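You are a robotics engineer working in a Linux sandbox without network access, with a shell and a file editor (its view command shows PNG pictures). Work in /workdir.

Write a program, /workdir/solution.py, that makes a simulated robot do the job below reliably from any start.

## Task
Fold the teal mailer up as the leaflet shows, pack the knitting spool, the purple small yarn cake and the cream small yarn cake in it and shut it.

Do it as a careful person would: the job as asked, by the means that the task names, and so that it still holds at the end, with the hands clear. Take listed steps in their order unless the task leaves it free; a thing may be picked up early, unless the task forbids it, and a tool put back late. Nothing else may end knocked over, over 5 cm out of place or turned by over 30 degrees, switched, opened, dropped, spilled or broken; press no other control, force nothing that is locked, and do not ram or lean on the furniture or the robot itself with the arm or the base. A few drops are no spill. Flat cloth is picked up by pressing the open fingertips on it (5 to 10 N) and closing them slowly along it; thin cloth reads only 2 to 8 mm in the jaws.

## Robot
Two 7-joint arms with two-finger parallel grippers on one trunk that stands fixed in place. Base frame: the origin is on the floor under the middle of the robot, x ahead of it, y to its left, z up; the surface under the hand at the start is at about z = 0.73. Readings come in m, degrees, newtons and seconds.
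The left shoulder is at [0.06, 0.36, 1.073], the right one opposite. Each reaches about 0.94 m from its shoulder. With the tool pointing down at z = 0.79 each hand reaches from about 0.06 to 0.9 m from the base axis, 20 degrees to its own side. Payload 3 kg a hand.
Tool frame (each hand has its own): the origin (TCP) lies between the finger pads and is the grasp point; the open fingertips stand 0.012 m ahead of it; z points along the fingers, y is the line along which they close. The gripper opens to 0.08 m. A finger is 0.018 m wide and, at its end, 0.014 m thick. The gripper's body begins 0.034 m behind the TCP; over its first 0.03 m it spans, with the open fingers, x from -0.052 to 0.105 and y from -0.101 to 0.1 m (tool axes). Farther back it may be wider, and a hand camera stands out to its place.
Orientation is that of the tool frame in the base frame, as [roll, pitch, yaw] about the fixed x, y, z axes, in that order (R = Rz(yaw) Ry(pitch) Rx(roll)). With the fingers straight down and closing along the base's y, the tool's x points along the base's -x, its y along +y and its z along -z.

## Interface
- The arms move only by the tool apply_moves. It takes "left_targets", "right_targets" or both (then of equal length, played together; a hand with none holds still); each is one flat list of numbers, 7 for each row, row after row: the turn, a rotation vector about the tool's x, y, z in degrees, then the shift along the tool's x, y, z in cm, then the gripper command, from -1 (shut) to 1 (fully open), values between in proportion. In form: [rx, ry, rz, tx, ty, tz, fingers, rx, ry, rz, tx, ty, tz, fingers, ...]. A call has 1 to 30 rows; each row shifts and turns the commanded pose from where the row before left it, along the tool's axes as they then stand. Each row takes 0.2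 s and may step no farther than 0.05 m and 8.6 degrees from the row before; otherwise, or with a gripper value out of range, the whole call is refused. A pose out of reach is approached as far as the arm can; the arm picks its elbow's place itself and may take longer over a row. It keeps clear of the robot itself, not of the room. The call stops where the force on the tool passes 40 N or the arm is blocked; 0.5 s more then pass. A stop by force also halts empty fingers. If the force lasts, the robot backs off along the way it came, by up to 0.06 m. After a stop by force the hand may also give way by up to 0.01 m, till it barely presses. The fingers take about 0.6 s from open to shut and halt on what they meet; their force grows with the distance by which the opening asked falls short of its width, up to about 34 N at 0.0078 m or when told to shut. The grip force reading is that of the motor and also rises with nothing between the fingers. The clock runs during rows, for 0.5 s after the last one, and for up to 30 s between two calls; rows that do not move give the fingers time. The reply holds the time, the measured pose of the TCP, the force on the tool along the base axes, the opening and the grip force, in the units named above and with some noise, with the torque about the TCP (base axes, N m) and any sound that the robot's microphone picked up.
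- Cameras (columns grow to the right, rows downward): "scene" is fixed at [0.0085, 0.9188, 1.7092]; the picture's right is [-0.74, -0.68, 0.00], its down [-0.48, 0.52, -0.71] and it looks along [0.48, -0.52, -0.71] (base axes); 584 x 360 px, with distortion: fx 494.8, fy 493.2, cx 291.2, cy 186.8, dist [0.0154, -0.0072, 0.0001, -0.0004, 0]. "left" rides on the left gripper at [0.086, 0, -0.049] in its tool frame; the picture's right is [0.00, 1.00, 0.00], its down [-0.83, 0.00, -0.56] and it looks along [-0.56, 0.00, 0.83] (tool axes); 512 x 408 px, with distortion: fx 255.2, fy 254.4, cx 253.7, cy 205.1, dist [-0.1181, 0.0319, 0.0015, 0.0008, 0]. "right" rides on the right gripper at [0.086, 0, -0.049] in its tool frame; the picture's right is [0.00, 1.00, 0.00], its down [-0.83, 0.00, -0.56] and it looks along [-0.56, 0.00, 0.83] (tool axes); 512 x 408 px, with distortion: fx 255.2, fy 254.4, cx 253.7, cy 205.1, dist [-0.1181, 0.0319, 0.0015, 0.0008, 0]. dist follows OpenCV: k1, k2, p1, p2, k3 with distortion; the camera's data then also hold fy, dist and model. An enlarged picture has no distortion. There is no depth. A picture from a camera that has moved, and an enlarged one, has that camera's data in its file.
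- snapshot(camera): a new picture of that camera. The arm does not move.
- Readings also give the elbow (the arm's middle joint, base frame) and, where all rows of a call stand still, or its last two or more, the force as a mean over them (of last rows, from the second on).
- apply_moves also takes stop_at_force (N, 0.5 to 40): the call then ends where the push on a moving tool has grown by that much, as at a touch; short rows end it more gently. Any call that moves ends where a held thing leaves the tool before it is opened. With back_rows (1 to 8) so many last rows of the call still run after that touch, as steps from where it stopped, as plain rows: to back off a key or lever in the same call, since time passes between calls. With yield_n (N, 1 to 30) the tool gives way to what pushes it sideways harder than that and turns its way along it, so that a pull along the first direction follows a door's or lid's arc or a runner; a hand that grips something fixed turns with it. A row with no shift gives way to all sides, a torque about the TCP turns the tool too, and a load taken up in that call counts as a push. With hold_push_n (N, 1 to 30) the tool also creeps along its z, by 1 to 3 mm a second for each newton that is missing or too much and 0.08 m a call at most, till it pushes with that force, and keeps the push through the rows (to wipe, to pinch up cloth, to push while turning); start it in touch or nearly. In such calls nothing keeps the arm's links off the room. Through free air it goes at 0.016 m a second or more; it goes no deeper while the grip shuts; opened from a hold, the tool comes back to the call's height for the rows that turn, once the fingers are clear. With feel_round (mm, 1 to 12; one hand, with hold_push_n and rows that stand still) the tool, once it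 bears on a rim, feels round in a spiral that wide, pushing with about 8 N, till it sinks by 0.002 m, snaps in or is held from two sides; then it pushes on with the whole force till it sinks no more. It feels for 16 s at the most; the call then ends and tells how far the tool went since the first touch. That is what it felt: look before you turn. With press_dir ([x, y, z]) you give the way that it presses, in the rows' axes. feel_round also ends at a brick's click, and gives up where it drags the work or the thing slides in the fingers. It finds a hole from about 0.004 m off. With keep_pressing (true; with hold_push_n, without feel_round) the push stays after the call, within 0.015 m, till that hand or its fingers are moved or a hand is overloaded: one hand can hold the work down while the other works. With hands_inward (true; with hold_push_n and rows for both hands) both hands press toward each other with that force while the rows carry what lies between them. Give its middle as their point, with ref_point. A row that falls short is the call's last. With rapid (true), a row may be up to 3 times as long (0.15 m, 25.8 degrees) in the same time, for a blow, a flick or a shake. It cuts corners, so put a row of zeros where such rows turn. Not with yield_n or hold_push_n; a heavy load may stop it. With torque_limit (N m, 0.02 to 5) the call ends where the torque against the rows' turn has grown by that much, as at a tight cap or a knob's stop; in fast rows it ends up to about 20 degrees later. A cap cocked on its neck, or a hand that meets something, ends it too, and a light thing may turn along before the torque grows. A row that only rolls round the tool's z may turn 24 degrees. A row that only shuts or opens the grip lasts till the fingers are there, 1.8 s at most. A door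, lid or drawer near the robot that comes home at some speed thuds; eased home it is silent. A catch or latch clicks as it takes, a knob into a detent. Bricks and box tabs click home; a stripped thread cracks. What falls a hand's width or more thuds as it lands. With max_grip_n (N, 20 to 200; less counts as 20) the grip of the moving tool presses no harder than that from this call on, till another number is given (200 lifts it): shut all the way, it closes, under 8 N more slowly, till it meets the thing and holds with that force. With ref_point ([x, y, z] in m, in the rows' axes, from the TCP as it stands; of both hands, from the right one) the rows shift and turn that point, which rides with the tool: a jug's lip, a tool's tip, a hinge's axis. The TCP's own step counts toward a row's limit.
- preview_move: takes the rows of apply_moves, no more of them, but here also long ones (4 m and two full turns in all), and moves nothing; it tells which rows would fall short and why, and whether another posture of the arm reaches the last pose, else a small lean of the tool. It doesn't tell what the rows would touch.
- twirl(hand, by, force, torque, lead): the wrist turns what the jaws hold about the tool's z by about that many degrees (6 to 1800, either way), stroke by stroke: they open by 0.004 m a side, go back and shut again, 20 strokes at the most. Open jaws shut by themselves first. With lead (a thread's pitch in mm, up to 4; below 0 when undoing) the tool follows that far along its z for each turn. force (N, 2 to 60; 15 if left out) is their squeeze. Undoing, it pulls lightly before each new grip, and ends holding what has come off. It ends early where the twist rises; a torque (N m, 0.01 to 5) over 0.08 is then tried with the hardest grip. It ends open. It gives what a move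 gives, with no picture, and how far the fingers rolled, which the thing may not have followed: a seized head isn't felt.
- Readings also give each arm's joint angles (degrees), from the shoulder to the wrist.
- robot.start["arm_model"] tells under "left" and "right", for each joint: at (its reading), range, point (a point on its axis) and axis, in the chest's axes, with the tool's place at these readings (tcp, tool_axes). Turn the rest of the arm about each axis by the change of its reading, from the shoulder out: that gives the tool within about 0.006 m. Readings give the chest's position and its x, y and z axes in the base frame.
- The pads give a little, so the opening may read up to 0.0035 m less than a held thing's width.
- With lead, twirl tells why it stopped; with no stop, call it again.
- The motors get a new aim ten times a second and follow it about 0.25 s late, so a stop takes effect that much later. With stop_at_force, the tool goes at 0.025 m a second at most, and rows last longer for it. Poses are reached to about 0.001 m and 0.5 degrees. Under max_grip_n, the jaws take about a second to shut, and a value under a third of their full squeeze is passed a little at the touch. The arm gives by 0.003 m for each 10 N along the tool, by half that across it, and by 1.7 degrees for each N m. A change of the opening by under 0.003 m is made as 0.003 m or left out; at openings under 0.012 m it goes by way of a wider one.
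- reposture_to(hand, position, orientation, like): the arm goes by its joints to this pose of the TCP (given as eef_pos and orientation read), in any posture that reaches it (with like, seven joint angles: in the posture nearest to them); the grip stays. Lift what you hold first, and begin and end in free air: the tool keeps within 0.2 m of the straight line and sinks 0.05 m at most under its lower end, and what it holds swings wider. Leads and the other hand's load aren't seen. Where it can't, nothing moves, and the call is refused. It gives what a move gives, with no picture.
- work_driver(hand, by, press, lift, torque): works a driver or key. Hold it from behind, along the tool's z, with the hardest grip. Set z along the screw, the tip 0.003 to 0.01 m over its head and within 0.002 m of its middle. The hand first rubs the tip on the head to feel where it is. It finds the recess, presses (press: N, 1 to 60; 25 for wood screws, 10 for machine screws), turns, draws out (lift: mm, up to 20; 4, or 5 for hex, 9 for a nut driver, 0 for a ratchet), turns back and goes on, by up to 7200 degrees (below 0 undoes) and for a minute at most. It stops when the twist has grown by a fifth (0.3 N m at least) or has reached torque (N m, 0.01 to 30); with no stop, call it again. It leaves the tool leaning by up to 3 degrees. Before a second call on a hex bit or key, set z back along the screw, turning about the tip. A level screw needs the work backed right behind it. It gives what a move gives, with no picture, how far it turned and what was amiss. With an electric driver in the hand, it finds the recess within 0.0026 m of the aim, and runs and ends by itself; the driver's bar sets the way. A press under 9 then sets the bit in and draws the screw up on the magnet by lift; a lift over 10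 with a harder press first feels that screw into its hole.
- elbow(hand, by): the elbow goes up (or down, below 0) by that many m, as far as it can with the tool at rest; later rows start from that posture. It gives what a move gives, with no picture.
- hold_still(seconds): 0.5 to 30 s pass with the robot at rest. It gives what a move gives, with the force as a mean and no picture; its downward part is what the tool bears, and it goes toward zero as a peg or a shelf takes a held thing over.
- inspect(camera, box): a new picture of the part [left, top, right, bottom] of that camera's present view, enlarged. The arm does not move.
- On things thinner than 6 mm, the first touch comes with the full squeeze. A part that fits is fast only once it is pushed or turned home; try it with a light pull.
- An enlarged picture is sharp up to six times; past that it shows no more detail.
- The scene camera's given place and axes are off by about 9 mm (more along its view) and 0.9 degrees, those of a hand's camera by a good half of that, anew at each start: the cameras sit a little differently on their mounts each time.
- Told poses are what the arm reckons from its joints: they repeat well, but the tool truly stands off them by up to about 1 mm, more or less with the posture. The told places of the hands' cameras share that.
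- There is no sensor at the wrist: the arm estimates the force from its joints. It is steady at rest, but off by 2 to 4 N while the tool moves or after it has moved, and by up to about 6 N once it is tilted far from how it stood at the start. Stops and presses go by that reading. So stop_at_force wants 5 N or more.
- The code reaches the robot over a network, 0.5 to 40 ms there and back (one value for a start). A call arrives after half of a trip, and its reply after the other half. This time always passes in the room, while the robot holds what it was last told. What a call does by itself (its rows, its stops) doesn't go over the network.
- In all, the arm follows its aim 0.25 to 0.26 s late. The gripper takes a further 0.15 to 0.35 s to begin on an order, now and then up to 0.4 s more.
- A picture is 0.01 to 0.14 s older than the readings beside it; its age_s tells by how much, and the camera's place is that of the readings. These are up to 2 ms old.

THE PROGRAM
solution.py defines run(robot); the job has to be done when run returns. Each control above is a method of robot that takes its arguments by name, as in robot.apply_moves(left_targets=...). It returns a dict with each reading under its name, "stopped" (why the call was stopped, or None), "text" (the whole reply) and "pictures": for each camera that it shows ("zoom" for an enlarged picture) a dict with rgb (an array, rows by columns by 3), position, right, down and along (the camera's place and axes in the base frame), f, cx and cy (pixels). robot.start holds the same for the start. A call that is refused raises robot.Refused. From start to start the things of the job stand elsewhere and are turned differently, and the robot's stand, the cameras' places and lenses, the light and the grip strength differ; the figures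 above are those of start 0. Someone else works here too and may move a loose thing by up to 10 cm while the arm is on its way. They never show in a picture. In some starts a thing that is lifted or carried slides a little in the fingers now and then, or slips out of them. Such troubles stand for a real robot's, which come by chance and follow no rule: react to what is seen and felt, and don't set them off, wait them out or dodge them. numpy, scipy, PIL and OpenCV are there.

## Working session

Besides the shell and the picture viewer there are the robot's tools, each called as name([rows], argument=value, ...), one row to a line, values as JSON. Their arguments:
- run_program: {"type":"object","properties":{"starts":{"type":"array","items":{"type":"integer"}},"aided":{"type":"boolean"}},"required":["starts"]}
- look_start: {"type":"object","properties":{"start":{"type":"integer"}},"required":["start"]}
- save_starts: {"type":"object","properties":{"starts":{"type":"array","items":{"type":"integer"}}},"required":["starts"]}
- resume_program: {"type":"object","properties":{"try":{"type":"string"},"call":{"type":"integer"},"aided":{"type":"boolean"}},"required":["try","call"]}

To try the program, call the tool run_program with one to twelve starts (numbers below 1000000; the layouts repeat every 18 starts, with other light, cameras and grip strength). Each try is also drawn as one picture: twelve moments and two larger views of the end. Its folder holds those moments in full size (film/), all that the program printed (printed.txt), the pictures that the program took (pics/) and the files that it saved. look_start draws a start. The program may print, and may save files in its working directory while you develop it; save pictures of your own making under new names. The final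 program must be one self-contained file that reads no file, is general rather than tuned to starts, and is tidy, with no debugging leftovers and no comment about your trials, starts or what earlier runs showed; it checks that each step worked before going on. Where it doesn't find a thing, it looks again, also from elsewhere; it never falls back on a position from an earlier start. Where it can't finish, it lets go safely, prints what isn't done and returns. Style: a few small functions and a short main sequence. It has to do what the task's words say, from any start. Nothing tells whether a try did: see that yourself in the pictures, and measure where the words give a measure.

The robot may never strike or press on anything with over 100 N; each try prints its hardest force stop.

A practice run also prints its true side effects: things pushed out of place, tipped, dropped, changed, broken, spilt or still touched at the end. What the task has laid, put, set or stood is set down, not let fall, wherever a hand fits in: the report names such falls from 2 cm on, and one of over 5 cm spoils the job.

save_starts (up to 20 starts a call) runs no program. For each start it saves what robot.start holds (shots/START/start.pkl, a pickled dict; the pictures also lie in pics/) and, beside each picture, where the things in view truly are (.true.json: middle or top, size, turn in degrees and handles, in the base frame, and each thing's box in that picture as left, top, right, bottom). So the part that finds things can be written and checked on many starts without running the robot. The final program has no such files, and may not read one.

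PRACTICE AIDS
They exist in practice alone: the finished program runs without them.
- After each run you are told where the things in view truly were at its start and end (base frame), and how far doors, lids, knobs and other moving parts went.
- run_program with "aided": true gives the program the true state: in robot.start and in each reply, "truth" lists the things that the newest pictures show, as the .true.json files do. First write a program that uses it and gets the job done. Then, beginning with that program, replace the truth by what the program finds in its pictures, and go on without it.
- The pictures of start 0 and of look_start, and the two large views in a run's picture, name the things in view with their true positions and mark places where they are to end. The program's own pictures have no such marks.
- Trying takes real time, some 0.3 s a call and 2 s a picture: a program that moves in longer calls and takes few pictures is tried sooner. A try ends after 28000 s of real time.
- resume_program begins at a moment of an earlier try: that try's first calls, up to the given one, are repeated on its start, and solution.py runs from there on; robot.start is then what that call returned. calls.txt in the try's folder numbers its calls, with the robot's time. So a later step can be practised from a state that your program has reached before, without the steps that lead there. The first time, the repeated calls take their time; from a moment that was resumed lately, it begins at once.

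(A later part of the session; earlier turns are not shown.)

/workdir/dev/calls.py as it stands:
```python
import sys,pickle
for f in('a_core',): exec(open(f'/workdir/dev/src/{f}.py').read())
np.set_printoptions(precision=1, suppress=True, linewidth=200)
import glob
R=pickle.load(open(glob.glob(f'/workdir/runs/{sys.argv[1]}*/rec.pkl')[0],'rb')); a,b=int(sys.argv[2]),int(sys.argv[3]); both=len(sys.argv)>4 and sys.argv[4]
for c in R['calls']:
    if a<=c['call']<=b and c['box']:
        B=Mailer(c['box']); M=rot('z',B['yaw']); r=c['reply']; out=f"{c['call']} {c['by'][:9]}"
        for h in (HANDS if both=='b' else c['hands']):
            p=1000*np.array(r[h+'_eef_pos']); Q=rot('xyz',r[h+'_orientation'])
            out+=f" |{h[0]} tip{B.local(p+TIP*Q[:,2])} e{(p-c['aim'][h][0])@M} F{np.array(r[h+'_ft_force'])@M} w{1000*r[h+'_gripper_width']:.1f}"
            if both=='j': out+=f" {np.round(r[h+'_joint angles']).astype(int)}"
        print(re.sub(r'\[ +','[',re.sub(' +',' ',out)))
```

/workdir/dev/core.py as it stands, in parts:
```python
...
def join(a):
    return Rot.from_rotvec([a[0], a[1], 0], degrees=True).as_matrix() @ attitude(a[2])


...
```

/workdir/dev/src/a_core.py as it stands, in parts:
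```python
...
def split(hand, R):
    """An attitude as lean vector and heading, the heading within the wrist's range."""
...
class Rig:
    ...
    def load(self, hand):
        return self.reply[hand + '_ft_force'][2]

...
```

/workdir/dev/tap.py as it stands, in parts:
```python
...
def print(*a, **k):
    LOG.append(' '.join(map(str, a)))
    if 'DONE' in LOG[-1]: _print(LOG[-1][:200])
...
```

View /workdir/v/over.png

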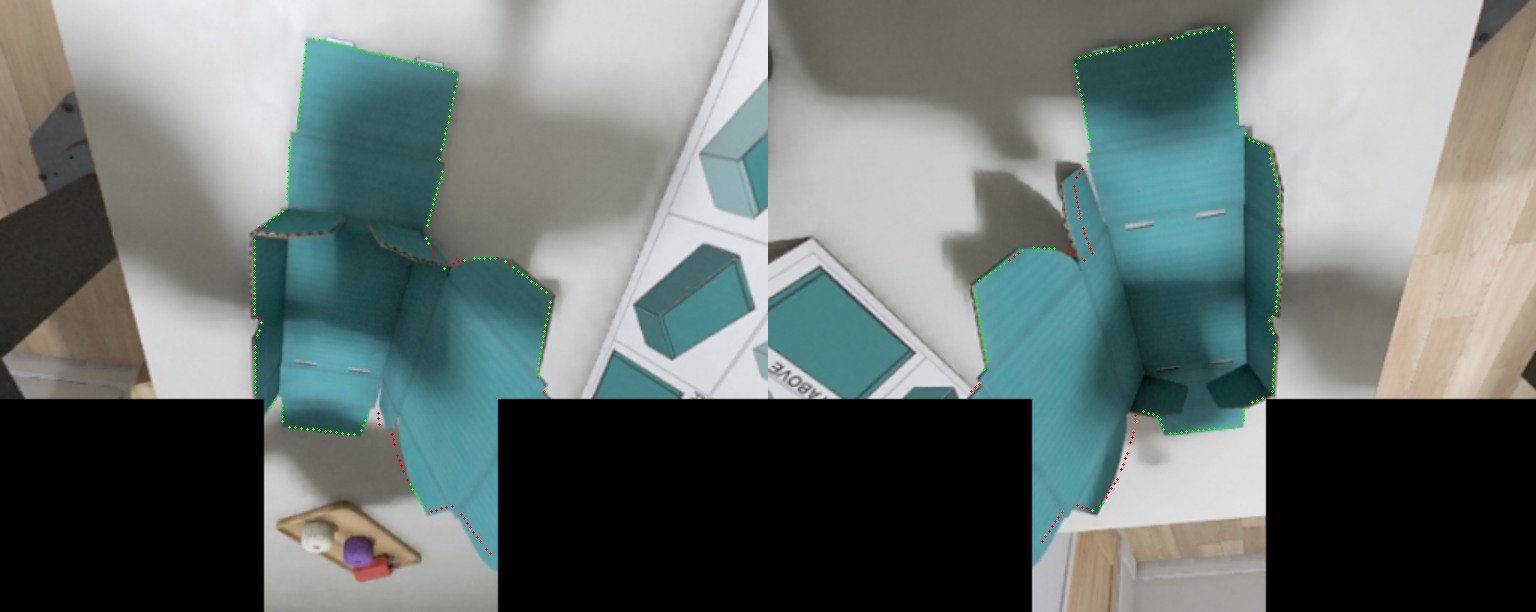

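```bash
cd /workdir && cat > dev/trace.py <<'E'
"""trace.py run step_parts(comma) parts(comma): true angles at each look"""
import sys,pickle,glob
steps=sys.argv[2].split(','); parts=sys.argv[3].split(',')
for f in sorted(glob.glob(f'/workdir/runs/{sys.argv[1]}*/rec.pkl')):
    R=pickle.load(open(f,'rb')); out=[]
    for i,L in enumerate(R['looks']):
        if any(s in L['step'] for s in steps) and 'last' in L:
            T={e['name']:e for p in R['pics'][L['first']:L['last']] for e in p['truth']}
            out.append(f"{i}:"+'/'.join(f"{T['teal mailer '+p]['now']:.0f}" if 'teal mailer '+p in T else '?' for p in parts))
    print(f.split('/')[-2],*out)
E
python dev/trace.py 084 "back wall,ears" "back wall,lid,left back ear,right back ear"; python dev/trace.py 06 "back wall,ears" "back wall,lid,left back ear,right back ear" | grep :; python dev/calls.py 084_start50 228 243 b | cut -c1-190;  python dev/calls.py 084_start41 196 205 b | cut -c1-190
```

```text
084_start40 8:84/-6/-7/-7 9:?/-6/-7/-7 10:?/-5/50/-7 11:?/-6/78/-7 12:?/-6/80/-7 13:?/-6/81/-7 14:?/-6/82/-7 15:?/-6/82/-7
084_start41 7:83/-6/-4/-4 8:?/-7/-4/-4 9:?/-7/81/-4 10:?/-7/81/82
084_start44 7:83/-7/-5/-5 8:?/-8/-5/-5 9:?/-8/80/-5 10:?/-8/80/82
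084_start45 9:83/-8/-7/-7 10:?/-8/-7/-7 11:?/-8/80/-7 12:?/-8/80/81
084_start47 10:83/-8/-5/-5 11:77/-8/-5/-5 12:84/-10/-9/-9 13:?/-11/-9/-9 14:?/-11/51/-9 15:?/-11/80/-9 16:?/-11/79/52 17:?/-11/79/78
084_start48 8:83/-8/-7/-7 9:?/-8/-7/-7 10:?/-8/81/-7 11:?/-8/81/81
084_start50 10:83/-9/-8/-8 11:?/-10/-8/-8 12:?/-9/53/-8 13:?/-9/79/-8 14:?/-9/79/55 15:?/-9/79/79
084_start52 9:83/-6/-4/-4 10:?/-6/-4/-4 11:?/-6/81/-4 12:?/-6/81/81
061_start21 9:84/-8/-9/-9 10:?/-8/-9/-9 11:?/-7/60/-8 12:?/-8/79/-8 13:?/-7/79/56 14:?/-7/79/80
061_start24 8:83/-6/-5/-5 9:?/-6/-5/-5 10:?/-6/80/-5 11:?/-6/80/82
061_start25 11:83/-6/-5/-5 12:?/-6/-5/-5 13:?/-6/79/-5 14:?/-6/79/80
061_start31 10:84/-6/-7/-7 11:?/-6/-7/-7 12:?/-6/81/-7 13:?/-6/81/82
061_start33 6:83/-6/-4/-4 7:?/-6/-4/-4 8:?/-6/81/-4 9:?/-6/81/82
061_start35 7:82/-5/-2/-2 8:?/-5/-2/-2 9:?/-5/79/-2 10:?/-5/79/81
068_start33 0:?/-6/-4/-4 1:?/-6/82/-4 2:?/-6/81/80
228 pinch |l tip[-139. 9.1 246.8] e[0.3 -0.5 -0.2] F[-0.3 -1.2 0.6] w80.1 |r tip[66.3 -90.3 130.1] e[0.2 -0.4 0.2] F[0.9 0.5 1.4] w49.9
229 pinch |l tip[-139.2 9.1 246.7] e[0.1 -0.5 -0.3] F[-0.5 -1.3 0.6] w80.1 |r tip[55.8 -57.3 34.9] e[-0.2 -0.8 -0.1] F[0.8 0.9 0.7] w49.9
230 pinch |l tip[-139.2 9.2 246.7] e[0.1 -0.4 -0.3] F[-0.4 -1.3 0.7] w80.1 |r tip[56.1 -56.2 34.9] e[0.1 0.3 -0. ] F[1.1 -0.3 -0.5] w2.9
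231 pinch |l tip[-139.2 9. 246.8] e[0.1 -0.6 -0.2] F[-0.5 -1.2 0.7] w80.1 |r tip[55.9 -56. 34.6] e[-0.1 0.5 3.7] F[2.2 -1.1 5.5] w2.9
232 ears |l tip[-134.2 127.2 33.9] e[-6.2 0.5 3.9] F[-8.7 2.4 6.4] w79.8 |r tip[58.5 -55.4 34.6] e[2.5 1. 3.6] F[7.6 -1.7 8.8] w3.9
233 ears |l tip[-110.6 26.4 27.9] e[1. -3.9 1.5] F[0.9 -8.6 4.1] w80.1 |r tip[56.6 -53.1 34.3] e[0.6 3.2 3.3] F[1.5 4.1 3.4] w5.2
235 ears |l tip[-170.1 18.2 75.8] e[0.2 -0.3 0.9] F[0.9 0.3 0.7] w80.1 |r tip[56.7 -55.2 34.3] e[0.7 1.2 3.3] F[3.1 1.5 4.5] w2.9
236 ears |l tip[-175.4 -87.4 28.5] e[-0.4 -1. 0.5] F[-1.1 0.1 1.8] w80.1 |r tip[56.4 -56.1 34.2] e[0.4 0.4 3.2] F[3.4 0.2 5.2] w2.9
237 ears |l tip[-110.3 -27.4 29.1] e[-0.1 -0.5 1.1] F[-1.1 0.2 0.2] w80.1 |r tip[56.4 -56.1 34.2] e[0.4 0.4 3.2] F[2.8 0.5 4.2] w2.9
239 ears |l tip[-170.3 -19.1 75.6] e[-0. -0.6 0.6] F[-0.1 0.3 -0.2] w80.1 |r tip[56.4 -56.1 34.2] e[0.4 0.4 3.2] F[2.8 0.5 4. ] w2.9
240 let_go |l tip[-170.5 -19. 75.7] e[-0.2 -0.5 0.7] F[-0.2 0.3 -0.1] w80.1 |r tip[56.5 -56. 34.2] e[0.5 0.5 -0.3] F[2.5 0. -0.4] w2.9
241 let_go |l tip[-170.5 -19. 75.7] e[-0.2 -0.5 0.7] F[-0.1 0.2 0. ] w80.1 |r tip[56.5 -56.2 34.5] e[0.5 0.3 -0. ] F[2.3 -0.4 -0.8] w39.8
242 let_go |l tip[-170.5 -18.9 75.6] e[-0.2 -0.4 0.6] F[-0.2 0.3 -0.1] w80.1 |r tip[56.5 -56. 44.6] e[0.5 0.5 0.1] F[3.1 1.6 -0.5] w39.8
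243 let_go |l tip[-170.7 -18.9 75.5] e[-0.4 -0.4 0.5] F[-0.1 0.5 -0.4] w80.1 |r tip[56. -56.6 135.1] e[0. -0.1 0.6] F[1.9 0.3 -0.4] w39.8
196 let_go |l tip[-170.4 -18.6 75.4] e[-0.1 -0.2 0.4] F[-0.4 -1. -1.1] w79.9 |r tip[56.8 -56.3 135. ] e[0.8 0.2 0.5] F[-0.3 -0.8 -0.6] w40.0
197 look |l tip[-138.3 10.9 247.4] e[-0.5 -0.1 0.4] F[-0.3 -0.7 -0.6] w79.9 |r tip[138. 10. 247.7] e[0.2 -0.4 0.7] F[0.2 0.4 -0.6] w79.9
202 pinch |l tip[-66. -90.2 130.3] e[0. -0.3 0.3] F[-1.4 1.6 -0.8] w50.0 |r tip[136.8 9.6 246.9] e[0.1 -0.3 -0.1] F[0.2 0.1 -0.2] w79.9
203 pinch |l tip[-56.3 -55.4 35. ] e[-0.2 1. -0. ] F[-1. -0.7 1.1] w50.0 |r tip[136.8 9.7 246.9] e[0.1 -0.2 -0.1] F[0.2 0.2 -0.2] w79.9
204 pinch |l tip[-56.3 -55.5 35. ] e[-0.2 1. -0. ] F[-1.2 -1.1 1. ] w3.0 |r tip[136.9 9.8 246.9] e[0.2 -0.1 -0.1] F[0.3 0.3 -0.3] w79.9
205 pinch |l tip[-56.3 -55.2 34.7] e[-0.2 1.2 3.8] F[-2.1 -1.1 9.6] w3.0 |r tip[136.9 9.7 247. ] e[0.2 -0.2 0. ] F[0.2 0.3 -0.3] w79.9
```

```bash
cd /workdir && python dev/calls.py 084_start47 196 224 b | cut -c1-190; python - <<'E'
import pickle,glob,numpy as np
for f in sorted(glob.glob('/workdir/runs/084*/rec.pkl')):
    R=pickle.load(open(f,'rb')); out=[]
    for i,L in enumerate(R['looks']):
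        if any(s in L['step'] for s in('back wall','ears')) and 'last' in L:
            T={e['name']:e for p in R['pics'][L['first']:L['last']] for e in p['truth']}
            m=T.get('teal mailer'); l=T.get('teal mailer lid')
            if m and l:
                d=1000*(np.array(l['pivot'])-m['centre']); y=np.radians(m['yaw']+90); v=d[0]*np.cos(y)+d[1]*np.sin(y)
                out.append(f"{i}:{np.degrees(np.arctan2(d[2],v-56.5)):.0f}")
    print(f.split('/')[-2],*out)
E
```

```text
196 let_go |l tip[15.1 14.5 35.7] e[0.1 0.8 4.8] F[-4.5 2.1 9.4] w0.0 |r tip[174.2 -0.4 5.5] e[-0.5 -0.4 0. ] F[0.8 -1.4 0.8] w80.1
197 let_go |l tip[15.1 14.2 35.3] e[0.1 0.5 4.4] F[-3.7 2.2 7.7] w0.0 |r tip[173.9 -0.9 85.9] e[-0.9 -0.8 0.4] F[-0.1 -2.1 0.4] w80.1
198 back_wall |l tip[15.7 14.3 34.7] e[0.7 0.6 3.8] F[-1.8 1.5 7.4] w0.0 |r tip[19.3 -119.9 47.8] e[-0.7 -0.8 -0.5] F[-2. -1.5 -2.1] w0.0
199 back_wall |l tip[15.7 14.5 33.9] e[0.7 0.8 3. ] F[-1.1 3.6 6. ] w0.0 |r tip[20. -23.6 154.7] e[0.1 -0.2 0. ] F[-1.7 -1.3 -0.4] w0.0
201 back_wall |l tip[15.5 197.7 57.4] e[0.5 0.2 0.1] F[-0.7 2.7 -1.6] w0.0 |r tip[19.7 -23.7 154.7] e[-0.2 -0.3 0. ] F[-2.7 0.8 -1. ] w0.0
202 back_wall |l tip[15. 237.8 240.7] e[0. -0.2 0. ] F[0.3 1.6 -0.6] w0.0 |r tip[149.5 -151.2 200.1] e[-0.5 -1.2 0.1] F[-0. -1.1 -0.6] w80.1
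203 look |l tip[-118.2 108.1 246.2] e[1. -0.1 -0.8] F[-0.6 2.2 -3. ] w79.6 |r tip[87.5 -75. 247.1] e[0.4 -0.5 0.1] F[0.5 0.5 -0.7] w80.1
208 bring |l tip[-200.2 158.6 278.3] e[-0.3 0.6 -0.2] F[-0.8 1.5 -1.2] w79.6 |r tip[87.7 -45.6 247.3] e[-0.2 0.1 0.3] F[-0.8 -0.9 -0.5] w80.1
209 pinch |l tip[-199.7 158. 278.1] e[0.2 0.1 -0.4] F[-1.1 2.1 -1.4] w79.6 |r tip[65.7 -90.3 130.3] e[-0.3 -0.3 0.3] F[-0.4 -0.6 1.4] w50.0
210 pinch |l tip[-199.7 158. 278.2] e[0.3 0. -0.3] F[-0.1 1.8 -1.8] w79.6 |r tip[56.5 -56.3 35. ] e[0.5 0.2 -0. ] F[-1.6 -1. 1.3] w50.0
211 pinch |l tip[-199.7 158. 278.2] e[0.3 0. -0.3] F[-0.1 1.9 -1.8] w79.6 |r tip[56.8 -56.2 35.2] e[0.8 0.3 0.2] F[-1.1 -0.9 1.3] w2.9
212 pinch |l tip[-199.7 157.7 278.3] e[0.2 -0.2 -0.2] F[-0.3 1.8 -1.7] w79.6 |r tip[56.8 -56.1 35.2] e[0.8 0.4 4.2] F[-1.2 -3.4 10.2] w2.9
213 bring |l tip[-199.7 157.9 278.2] e[0.2 -0.1 -0.3] F[-0.1 2. -1.7] w79.6 |r tip[56.7 -56. 35.2] e[0.7 0.5 0.7] F[-1.3 -1.7 3.9] w2.9
214 slide |l tip[-199.7 157.9 278.2] e[0.2 -0.1 -0.3] F[-0.2 1.8 -1.6] w79.6 |r tip[55.5 -30.6 35.2] e[-0.1 -0.2 0.7] F[-0.8 -0.8 4.8] w2.9
215 bring |l tip[-202.1 127.8 278.3] e[0.2 -0.2 -0.2] F[-0.2 1.9 -1.8] w79.6 |r tip[56. -56.6 35.2] e[-0. -0.1 4.2] F[-1. -2.9 11. ] w2.9
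216 let_go |l tip[-202.2 127.9 278.2] e[0.2 -0.1 -0.3] F[-0.2 1.8 -1.8] w79.6 |r tip[56. -56.6 35.2] e[-0. -0.1 0.7] F[-0.8 -1. 4.7] w2.9
217 let_go |l tip[-202.1 128. 278.2] e[0.3 0. -0.3] F[-0.3 1.8 -1.6] w79.6 |r tip[56.1 -56. 34.7] e[0.1 0.5 0.2] F[-0.9 0.3 1.4] w39.9
218 let_go |l tip[-202.1 128. 278.2] e[0.3 0. -0.3] F[-0.1 2. -1.7] w79.6 |r tip[56.5 -55.9 44.4] e[0.5 0.6 -0.1] F[-0.9 -0.2 1. ] w39.9
219 let_go |l tip[-202. 128. 278.2] e[0.3 -0. -0.3] F[-0.1 1.9 -1.7] w79.6 |r tip[56.6 -56.2 134.9] e[0.6 0.3 0.4] F[-1.4 -0.5 1. ] w39.9
220 look |l tip[-121. 105.4 246.2] e[0.1 0.4 -0.8] F[-0.7 1.9 -2. ] w79.6 |r tip[90. -71.9 247.6] e[0. 0.2 0.6] F[0.2 -0.8 1.4] w80.1
084_start40 8:84 9:76 10:75 11:75 12:73 13:73 14:74 15:74
084_start41 7:83 8:77 9:81 10:80
084_start44 7:84 8:77 9:81 10:80
084_start45 9:83 10:78 11:81 12:81
084_start47 10:83 11:78 12:84 13:79 14:83 15:75 16:84 17:75
084_start48 8:83 9:78 10:81 11:82
084_start50 10:83 11:77 12:73 13:75 14:83 15:74
084_start52 9:84 10:76 11:80 12:80
```

```bash
cd /workdir; cat dev/src/a_core.py
```

```text
"""Fold the teal mailer, pack the spool and the two yarn cakes in it, and shut it.

Lengths are in mm and angles in degrees. The hand cameras follow the mailer by fitting a hinged model
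of its panels to its teal silhouette; every step is checked that way and repeated where it fell short.
Card springs back, so each crease is bent well past the angle that it is to keep.
"""
import re
from contextlib import suppress

import cv2
import numpy as np
from scipy.optimize import least_squares
from scipy.spatial.transform import Rotation as Rot

HANDS = ('left', 'right')
TABLE = 730.0   # height of the table top
TIP = 12.4      # the fingertips, ahead of the TCP
FINGER = 14.0   # thickness of a fingertip
SKIN = 1.3      # half the thickness of the card
PLACE = ('x', 'y', 'yaw')


class Trouble(Exception):
    pass


# ---------------------------------------------------------------- the arms

def rot(axis, degrees):
    return Rot.from_euler(axis, degrees, degrees=True).as_matrix()


def cs(degrees):
    return np.array([np.cos(np.radians(degrees)), np.sin(np.radians(degrees))])


def bearing(vector):
    return np.degrees(np.arctan2(vector[1], vector[0]))


def attitude(camera, lean=0.0, toward=0.0):
    """Fingers down, the camera on the side `camera`, the wrist leaning toward the side `toward`."""
    swing = Rot.from_rotvec(np.append(cs(toward + 90), 0) * lean, degrees=True).as_matrix()
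    return swing @ rot('z', camera) @ np.diag([1.0, -1.0, -1.0])


def split(hand, R):
    """An attitude as lean vector and heading, the heading within the wrist's range."""
    axis = np.cross([0, 0, -1], R[:, 2])
    swing = axis / max(np.linalg.norm(axis), 1e-12) * bearing((-R[2, 2], np.linalg.norm(axis)))
    heading = bearing(Rot.from_rotvec(-swing, degrees=True).apply(R[:, 0]))
    low = -60 if hand == 'left' else 60
    return np.append(swing[:2], (heading - low) % 360 + low)


def rows_between(a, b, n):
    """The n rows of apply_moves that lead from a to b, each given as position, split attitude and opening."""
    way = np.linspace(a, b, n + 1)
    R = Rot.from_rotvec(way[:, 3:6] * [1, 1, 0], degrees=True) * Rot.from_matrix([attitude(h) for h in way[:, 5]])
    return np.column_stack([(R[:-1].inv() * R[1:]).as_rotvec(degrees=True),
                            R[:-1].inv().apply(np.diff(way[:, :3], axis=0)) / 10,
                            np.clip(way[1:, 6] / 40 - 1, -1, 1)])


class Rig:
    """Both arms. A way point is (TCP position, attitude, opening)."""

    def __init__(self, robot):
        self.robot, self.reply = robot, robot.start
        self.aim = {h: (*self.pose(h), 80) for h in HANDS}
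        self.mounts = {h: np.zeros(6) for h in HANDS}
        self.holder, self.clicks = None, 0

    def pose(self, hand):
        return 1000 * np.array(self.reply[hand + '_eef_pos']), rot('xyz', self.reply[hand + '_orientation'])

    def width(self, hand):
        return 1000 * self.reply[hand + '_gripper_width']

    def load(self, hand):
        return self.reply[hand + '_ft_force'][2]

    def view(self, hand):
        return View(self.robot.snapshot(camera=hand)['pictures'][hand], self.mounts[hand])

    def call(self, control, **arguments):
        try:
            self.reply = getattr(self.robot, control)(**arguments)
        except self.robot.Refused as why:
            raise Trouble(why)
        self.clicks += sum(line.count('click') for line in re.findall('^heard.*', self.reply['text'], re.M))

    def wait(self, seconds):
        self.call('hold_still', seconds=seconds)

    def go(self, **ways):
        """Move through free air and end on the exact poses: rows are relative, so their errors add up."""
        self.move(**ways)
        for hand in ways:
            p, R, _ = self.aim[hand]
            self.call('reposture_to', hand=hand, position=(p / 1000).tolist(), like=list(self.reply[hand + '_joint angles']),
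                      orientation=Rot.from_matrix(R).as_euler('xyz', degrees=True).tolist())

    def plan(self, ways, step, turn):
        """For each hand the way points cut into rows, and for each row the leg that it is on."""
        points = {h: [np.r_[p, split(h, R), w] for p, R, w in [self.aim[h]] + way] for h, way in ways.items()}
        rows, legs = {h: [] for h in ways}, []
        for leg, ends in enumerate(zip(*(zip(p, p[1:]) for p in points.values()))):
            fine = np.vstack([rows_between(a, b, 8) for a, b in ends])
            turns, shifts = np.linalg.norm(fine[:, :6].reshape(-1, 2, 3), axis=2).max(0) * [8, 80]
            n = max(1, int(np.ceil(max(turns / turn, shifts / step) - 1e-6)))
            legs += [leg] * n
            for h, (a, b) in zip(ways, ends):
                rows[h].extend(rows_between(a, b, n))
        return rows, legs

    def move(self, step=45.0, turn=8.0, loose=0, **ways):
        """Go through the way points; `loose` times the move goes on after card has slid off a finger."""
        options = {k: ways.pop(k) for k in list(ways) if k not in HANDS}
        ways = {h: w if isinstance(w, list) else [w] for h, w in ways.items()}
        ways = {h: w + w[-1:] * (max(map(len, ways.values())) - len(w)) for h, w in ways.items()}
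        rows, legs = self.plan(ways, step, turn)
        for k in range(0, len(legs), 30):
            targets = {h + '_targets': np.ravel(r[k:k + 30]).tolist() for h, r in rows.items()}
            self.call('apply_moves', **targets, **options)
            why = self.reply['stopped'] or ''.join(re.findall('.*out of reach.*', self.reply['text']))
            if why:
                row = re.search(r'row (\d+)', why)
                row = min(k + int(row[1]) - 1 if row else k, len(legs) - 1)
                for h in HANDS:
                    if h in ways or h in why:
                        self.aim[h] = (*self.pose(h), 40 * (rows[h][row][6] + 1) if h in ways else self.aim[h][2])
                if loose and 'left the tool' in why:
                    return self.move(step, turn, loose - 1, **{h: w[legs[row]:] for h, w in ways.items()}, **options)
                raise Trouble(why)
        self.aim.update({h: w[-1] for h, w in ways.items()})

    def lift(self, hand, height, **options):
        p, R, w = self.aim[hand]
        self.move(**{hand: (p + [0, 0, height], R, w)}, **options)

    def jaws(self, hand, width, rows=4):
        self.move(loose=3, **{hand: [(*self.aim[hand][:2], width)] * rows})

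    def press(self, hand, newtons, unloaded):
        """Go down or up till the hand bears on what is under it with that force."""
        missing = 2.0
        for _ in range(8):
            self.lift(hand, -np.clip(missing / 3.5, -4, 4), step=3, loose=3)
            missing = newtons - (self.load(hand) - unloaded)
            if abs(missing) < 2.5:
                break


# ---------------------------------------------------------------- the mailer

def blank():
    """The mailer's panels: the panel that each hangs on, a point of its crease, the way it points, its outline."""
    def both(half):
        return half + [(-u, v) for u, v in half[::-1]]
    panels = {'base': (None, (0, 0), 0, both([(93.4, -56.5), (93.4, 56.5)])),
              'front': ('base', (0, -56.5), -90, both([(4, -100.5), (12, -111), (90.5, -111), (90.5, -56.5)])),
              'back': ('base', (0, 56.5), 90, both([(90.5, 56.5), (90.5, 111.5)])),
              'lid': ('back', (0, 111.5), 90, both([(82, 111.5), (82, 221.2)])),
              'tuck': ('lid', (0, 221.2), 90, both([(76.8, 221.2), (76.8, 252), (71.5, 264), (58, 270)]))}
    ear = [(90, 59.5), (139, 59.5), (142, 62.5), (142, 93.5), (117, 107.3), (90, 109)]
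    wing = [(81.9, 113), (99, 121.5), (114, 137.5), (127.6, 160), (127.6, 199), (81.9, 215)]
    for s in (1, -1):
        for name, parent, crease, outline in (
                ('front ear', 'front', 90, [(u, -v) for u, v in ear]),
                ('back ear', 'back', 90, ear),
                ('outer', 'base', 93.4, [(93.4, -58), (148.3, -58), (148.3, 58), (93.4, 58)]),
                ('ridge', ('outer', s), 148.3, [(148.3, -53), (155, -53), (155, 53), (148.3, 53)]),
                ('inner', ('ridge', s), 155, [(155, -53), (208, -50.2), (208, 50.2), (155, 53)]),
                ('wing', 'lid', 81.9, wing)):
            panels[name, s] = (parent, (s * crease, 0), 90 - 90 * s, [(s * u, v) for u, v in outline])
    return panels


PANELS = blank()
STOP = {'lid': 92}   # it can fold no farther


class Mailer(dict):
    """The mailer's x, y and yaw and each panel's fold angle.

    In its own frame u points to its right (side s = 1; left is s = -1), v toward the lid and z up."""

    def changed(self, figures):
        return Mailer({**self, **dict(figures)})

    def world(self, point):
        return rot('z', self['yaw']) @ point + [self['x'], self['y'], TABLE]

    def local(self, point):
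        return (point - self.world([0, 0, 0])) @ rot('z', self['yaw'])

    def at(self, point, R, width, tool=(0, 0, TIP)):
        """The way point that puts the tool's point `tool` at `point`."""
        R = rot('z', self['yaw']) @ R
        return self.world(point) - R @ tool, R, width

    def frames(self):
        """Each panel's place in the base frame, as a matrix on its points (u, v, w, 1)."""
        frames = {}
        for name, (parent, crease, out, _) in PANELS.items():
            T = np.eye(4)
            if parent:
                T[:3, :3] = cv2.Rodrigues(np.append(cs(out - 90), 0) * np.radians(self[name]))[0]
                T[:3, 3] = (np.eye(3) - T[:3, :3]) @ [*crease, 0]
            else:
                T[:3] = np.column_stack([rot('z', self['yaw']), [self['x'], self['y'], TABLE + SKIN]])
            frames[name] = frames[parent] @ T if parent else T
        return frames
```

```bash
cd /workdir; cat dev/src/b_see.py
```

```text
# ---------------------------------------------------------------- seeing

def sample(image, pixels):
    return cv2.remap(image, *np.moveaxis(np.float32(pixels), -1, 0), cv2.INTER_LINEAR)


def spots(frames, rows):
    """The places of points that are given as rows (panel number, u, v, w, 1, ...)."""
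    return np.einsum('nij,nj->ni', np.array(list(frames.values()))[np.int32(rows[:, 0]), :3], rows[:, 1:5])


class View:
    """A hand camera's picture, straightened, white-balanced and black where the open fingers are."""

    def __init__(self, picture, mount):
        self.K = np.array([[picture['f'], 0, picture['cx']], [0, picture['fy'], picture['cy']], [0, 0, 1]])
        self.told = 1000 * np.array(picture['position']), np.column_stack([picture[k] for k in ('right', 'down', 'along')])
        self.remount(mount)
        rgb = cv2.undistort(np.float32(picture['rgb']), self.K, np.float64(picture['dist']))
        down, right = np.indices(rgb.shape[:2]) - self.K[1::-1, 2, None, None]
        self.clear = np.float32((down < 60) | (np.abs(right) < 78))
        grey = rgb[(rgb.min(2) > 0.68 * rgb.max(2)) & (rgb.max(2) > 40) & (rgb.max(2) < 245)]
        self.rgb = rgb * np.median(grey[:, 1:2] / grey, axis=0) * self.clear[..., None]
        r, g, b = cv2.split(cv2.GaussianBlur(self.rgb, (0, 0), 0.8))
        self.teal = np.float32((r < 0.62 * g - 1) & (b > 0.6 * g) & (b < 1.6 * g))
        self.green = self.rgb[..., 1] - self.rgb[..., 0]
        detail = np.abs(cv2.GaussianBlur(rgb[..., 1], (0, 0), 0.6) - cv2.GaussianBlur(rgb[..., 1], (0, 0), 1.4))
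        self.rough = cv2.medianBlur(np.uint8(np.clip(10 * detail / np.median(detail), 0, 255)), 7) / np.float32(10)

    def remount(self, mount):
        """Shift and turn the camera from its told place."""
        place, axes = self.told
        self.place, self.axes = place + axes @ mount[:3], axes @ cv2.Rodrigues(np.radians(mount[3:]))[0]

    def pixels(self, points):
        seen = (points - self.place) @ self.axes @ self.K.T
        return seen[..., :2] / np.maximum(seen[..., 2:], 10)

    def point(self, pixel, height):
        ray = self.axes @ np.linalg.solve(self.K, [*pixel, 1])
        return self.place + ray * (TABLE + height - self.place[2]) / ray[2]

    def above(self, corner, size, height):
        """Red, green, blue and roughness on a level plane: a row for each mm of x and a column for each mm of y."""
        x, y = np.mgrid[:size[0], :size[1]]
        pixels = self.pixels(np.dstack([x + corner[0], y + corner[1], 0 * x + TABLE + height]))
        return sample(np.dstack([self.rgb, self.rough]), pixels)

    def faces(self, frames):
        """For each panel the corners (u, v, w, 1) of the face that is turned to the camera, and their pixels."""
        for name, T in frames.items():
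            face = np.array([(u, v, SKIN * np.sign(T[:3, 2] @ (self.place - T[:3, 3])), 1) for u, v in PANELS[name][3]])
            yield face, self.pixels(face @ T[:3].T)

    def silhouette(self, frames):
        mask = np.zeros(self.teal.shape, np.uint8)
        for _, corners in self.faces(frames):
            cv2.fillPoly(mask, [np.int32(16 * corners)], 1, shift=4)
        return cv2.morphologyEx(mask, cv2.MORPH_CLOSE, np.ones((3, 3), np.uint8))

    def cover(self, frames):
        """How many more teal pixels than others the mailer would cover."""
        covered = self.silhouette(frames) > 0
        return 2 * self.teal[covered].sum() - self.clear[covered].sum()

    def rim(self, frames, window):
        """Points of the silhouette's edge with their normals, the nearest teal edges along those, and how far off."""
        rows = []
        for i, ((face, corners), T) in enumerate(zip(self.faces(frames), frames.values())):
            sight = T[:3] @ face.mean(0) - self.place
            if abs(sight @ T[:3, 2]) < 0.15 * np.linalg.norm(sight):   # seen edge-on, it shows its brown cut
                continue
            sense = np.sign(cv2.contourArea(np.float32(corners), True))
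            for a, b, side in zip(face, np.roll(face, -1, 0), np.roll(corners, -1, 0) - corners):
                length = np.linalg.norm(side)
                for p in np.linspace(a, b, int(min(length, 400) / 4) + 2)[1:-1]:
                    rows.append([i, *p, *(sense * side[::-1] * [1, -1] / length)])
        rows = np.reshape(rows, (-1, 7))
        at, normal = self.pixels(spots(frames, rows)), rows[:, 5:]

        def along(image, t):
            return sample(image, at[:, None] + t[..., None] * normal[:, None])
        keep = along(self.clear * (1 - self.silhouette(frames)), np.array([2.0, 4.0])).min(1) > 0.9
        t = np.arange(-window - 2.5, window + 3)
        keep &= along(self.clear, t).min(1) > 0.9
        teal = along(self.teal, t) > 0.5
        edge = teal[:, :-3] & teal[:, 1:-2] & ~teal[:, 2:-1] & ~teal[:, 3:]
        near = (t[1:-2] + 0.5)[np.argmin(np.abs(t[1:-2] + 0.5) + 99 * ~edge, 1)]
        green = along(self.green, near[:, None] + np.arange(-3, 2.1, 0.5))
        share = np.clip((green - green[:, -1:]) / np.maximum(green[:, :1] - green[:, -1:], 1), 0, 1)
        off = np.where(edge.any(1), near - 3.25 + 0.5 * share.sum(1), np.nan)
        return rows[keep], (at + off[:, None] * normal)[keep], off[keep]


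def cover(views, box):
    frames = box.frames()
    return sum(view.cover(frames) for view in views)


def search(views, box, free):
    """Step the free figures till the model covers the teal in the views best."""
    best = cover(views, box)
    for step in (32, 16, 8, 4, 2):
        for _ in range(8):
            before = best
            for name in free:
                for sign in (1, -1) if name in PLACE else (1, -1, -2, -3):
                    trial = box.changed({name: box[name] + sign * step * (0.5 if name == 'yaw' else 1)})
                    score = cover(views, trial) if name in PLACE or -25 < trial[name] < STOP.get(name, 115) else best
                    if score > best + 25:
                        box, best = trial, score
            if best == before:
                break
    return box


def refine(views, box, free, cameras=()):
    """Fit the model to the teal edges; `cameras` lists the views of each camera whose mount is fitted too.

    Gives the model, the share of its edge that matches, and the mounts."""
    start = np.r_[[box[name] for name in free], np.zeros(6 * len(cameras))]
    doubt = np.r_[np.full(len(free), 6.0), [5, 5, 5, 0.5, 0.5, 0.5] * len(cameras)]

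    def frames_at(x):
        for group, mount in zip(cameras, x[len(free):].reshape(-1, 6)):
            for view in group:
                view.remount(mount)
        return box.changed(zip(free, x)).frames()

    def misfit(x):
        frames = frames_at(x)
        return np.concatenate([(x - start) / doubt] + [
            ((view.pixels(spots(frames, rows)) - edge) * rows[:, 5:]).sum(1)[np.isfinite(off)]
            for view, (rows, edge, off) in zip(views, rims)])
    x = start
    for window in (10, 6, 3, 2):
        rims = [view.rim(frames_at(x), window) for view in views]
        x = least_squares(misfit, x, loss='cauchy', f_scale=window / 4, max_nfev=8).x
    x[3:len(free)] = np.clip(x[3:len(free)], -30, [STOP.get(name, 115) for name in free[3:]])
    off = np.concatenate([view.rim(frames_at(x), 2)[2] for view in views])
    return box.changed(zip(free, x)), np.sum(np.abs(off) < 1.5) / max(len(off), 100), x[len(free):].reshape(-1, 6)


def locate(views, box):
    """The model moved to the largest patch of teal, in the turn that suits it best."""
    count, _, stats, middles = cv2.connectedComponentsWithStats(np.uint8(views[0].teal))
    if count < 2:
        return box
    middle = views[0].point(middles[1 + np.argmax(stats[1:, 4])], 3)[:2]
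    tries = [box.changed(zip(PLACE, (*middle - 50 * cs(yaw + 90), yaw))) for yaw in range(-240, 120, 15)]
    tries = sorted(tries, key=lambda b: cover(views, b))[-4:]
    return max((search(views, b, PLACE) for b in tries), key=lambda b: cover(views, b))


def fit(views, box, angles):
    """The model that suits the views, and its match; where that is poor, the mailer is sought anew."""
    free = tuple(dict.fromkeys([*PLACE, *angles, 'lid']))
    best = refine(views, search(views, box, free), free)[:2]
    if best[1] < 0.7:
        best = max(best, refine(views, search(views, locate(views, box), free), free)[:2], key=lambda found: found[1])
    return best


def table_edge(view):
    """The x of the table's near edge: the wooden floor shows before it."""
    r, g, b, _ = cv2.split(view.above((250, -400), (400, 900), 0))
    wood = np.sum(r > 1.25 * b + 5, 1) / (np.sum(r > 0.7 * g + 5, 1) + 200)
    return 250 + np.argmax(np.convolve(wood, [-1] * 10 + [1] * 10, 'same')[:-12])


def disc(diameter):
    kernel = cv2.getStructuringElement(cv2.MORPH_ELLIPSE, (diameter, diameter))
    return np.float32(kernel) / kernel.sum()


def solid(mask, gaps, bands):
    """The mask with gaps up to that width closed, and without bands up to that width."""
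    mask = cv2.morphologyEx(np.uint8(mask), cv2.MORPH_CLOSE, np.uint8(disc(gaps) > 0))
    return cv2.morphologyEx(mask, cv2.MORPH_OPEN, np.uint8(disc(bands) > 0))


def find_cake(yarn):
    """The middle of the round patch of yarn, or None."""
    fill, around = (cv2.filter2D(np.float32(yarn), -1, disc(d), borderType=cv2.BORDER_CONSTANT) for d in (57, 81))
    best = np.unravel_index(np.argmax(cv2.GaussianBlur(fill - around, (0, 0), 2)), fill.shape)
    return (np.array(best), None) if fill[best] > 0.4 else None


def find_purple(image):
    r, g, b, _ = cv2.split(cv2.GaussianBlur(image, (0, 0), 1.5))
    return find_cake((b > 1.35 * g + 2) & (r > g))


def find_cream(image):
    """Cream yarn has much the colour of the table, but is rough."""
    r, g, b, rough = cv2.split(cv2.GaussianBlur(image, (0, 0), 1.5))
    pale = (r > 0.8 * g) & (r < 1.25 * g) & (b > 0.62 * r) & (b < 1.05 * g) & (g > 12)
    return find_cake(solid(pale & (rough > 1.4), 11, 35))


def find_spool(image):
    """The spool's middle and the way that its pegs point, or None."""
    r, g, b, _ = cv2.split(cv2.GaussianBlur(image, (0, 0), 1))
    red = solid((r * b > 1.3 * g * g + 10) & (r > 1.15 * b) & (r > 1.2 * g) | (r > 2.6 * g + 3) & (r > 2 * b), 5, 13)
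    for contour in cv2.findContours(red.T.copy(), cv2.RETR_EXTERNAL, cv2.CHAIN_APPROX_NONE)[0]:
        middle, sides, angle = cv2.minAreaRect(contour)
        if 64 < max(sides) < 105 and 27 < min(sides) < 54 and cv2.contourArea(contour) > 0.78 * np.prod(sides):
            def stripes(a):
                patch = middle + np.mgrid[41:53, -13:14].T @ [cs(a), cs(a + 90)]
                return np.abs(np.diff(np.log(sample(image[..., 2], patch[..., ::-1]) + 15), axis=0)).mean()
            angle += 90 * (sides[1] > sides[0])
            angle = max((angle, angle + 180), key=stripes)
            return middle + 9.5 * cs(angle), angle
    return None
```

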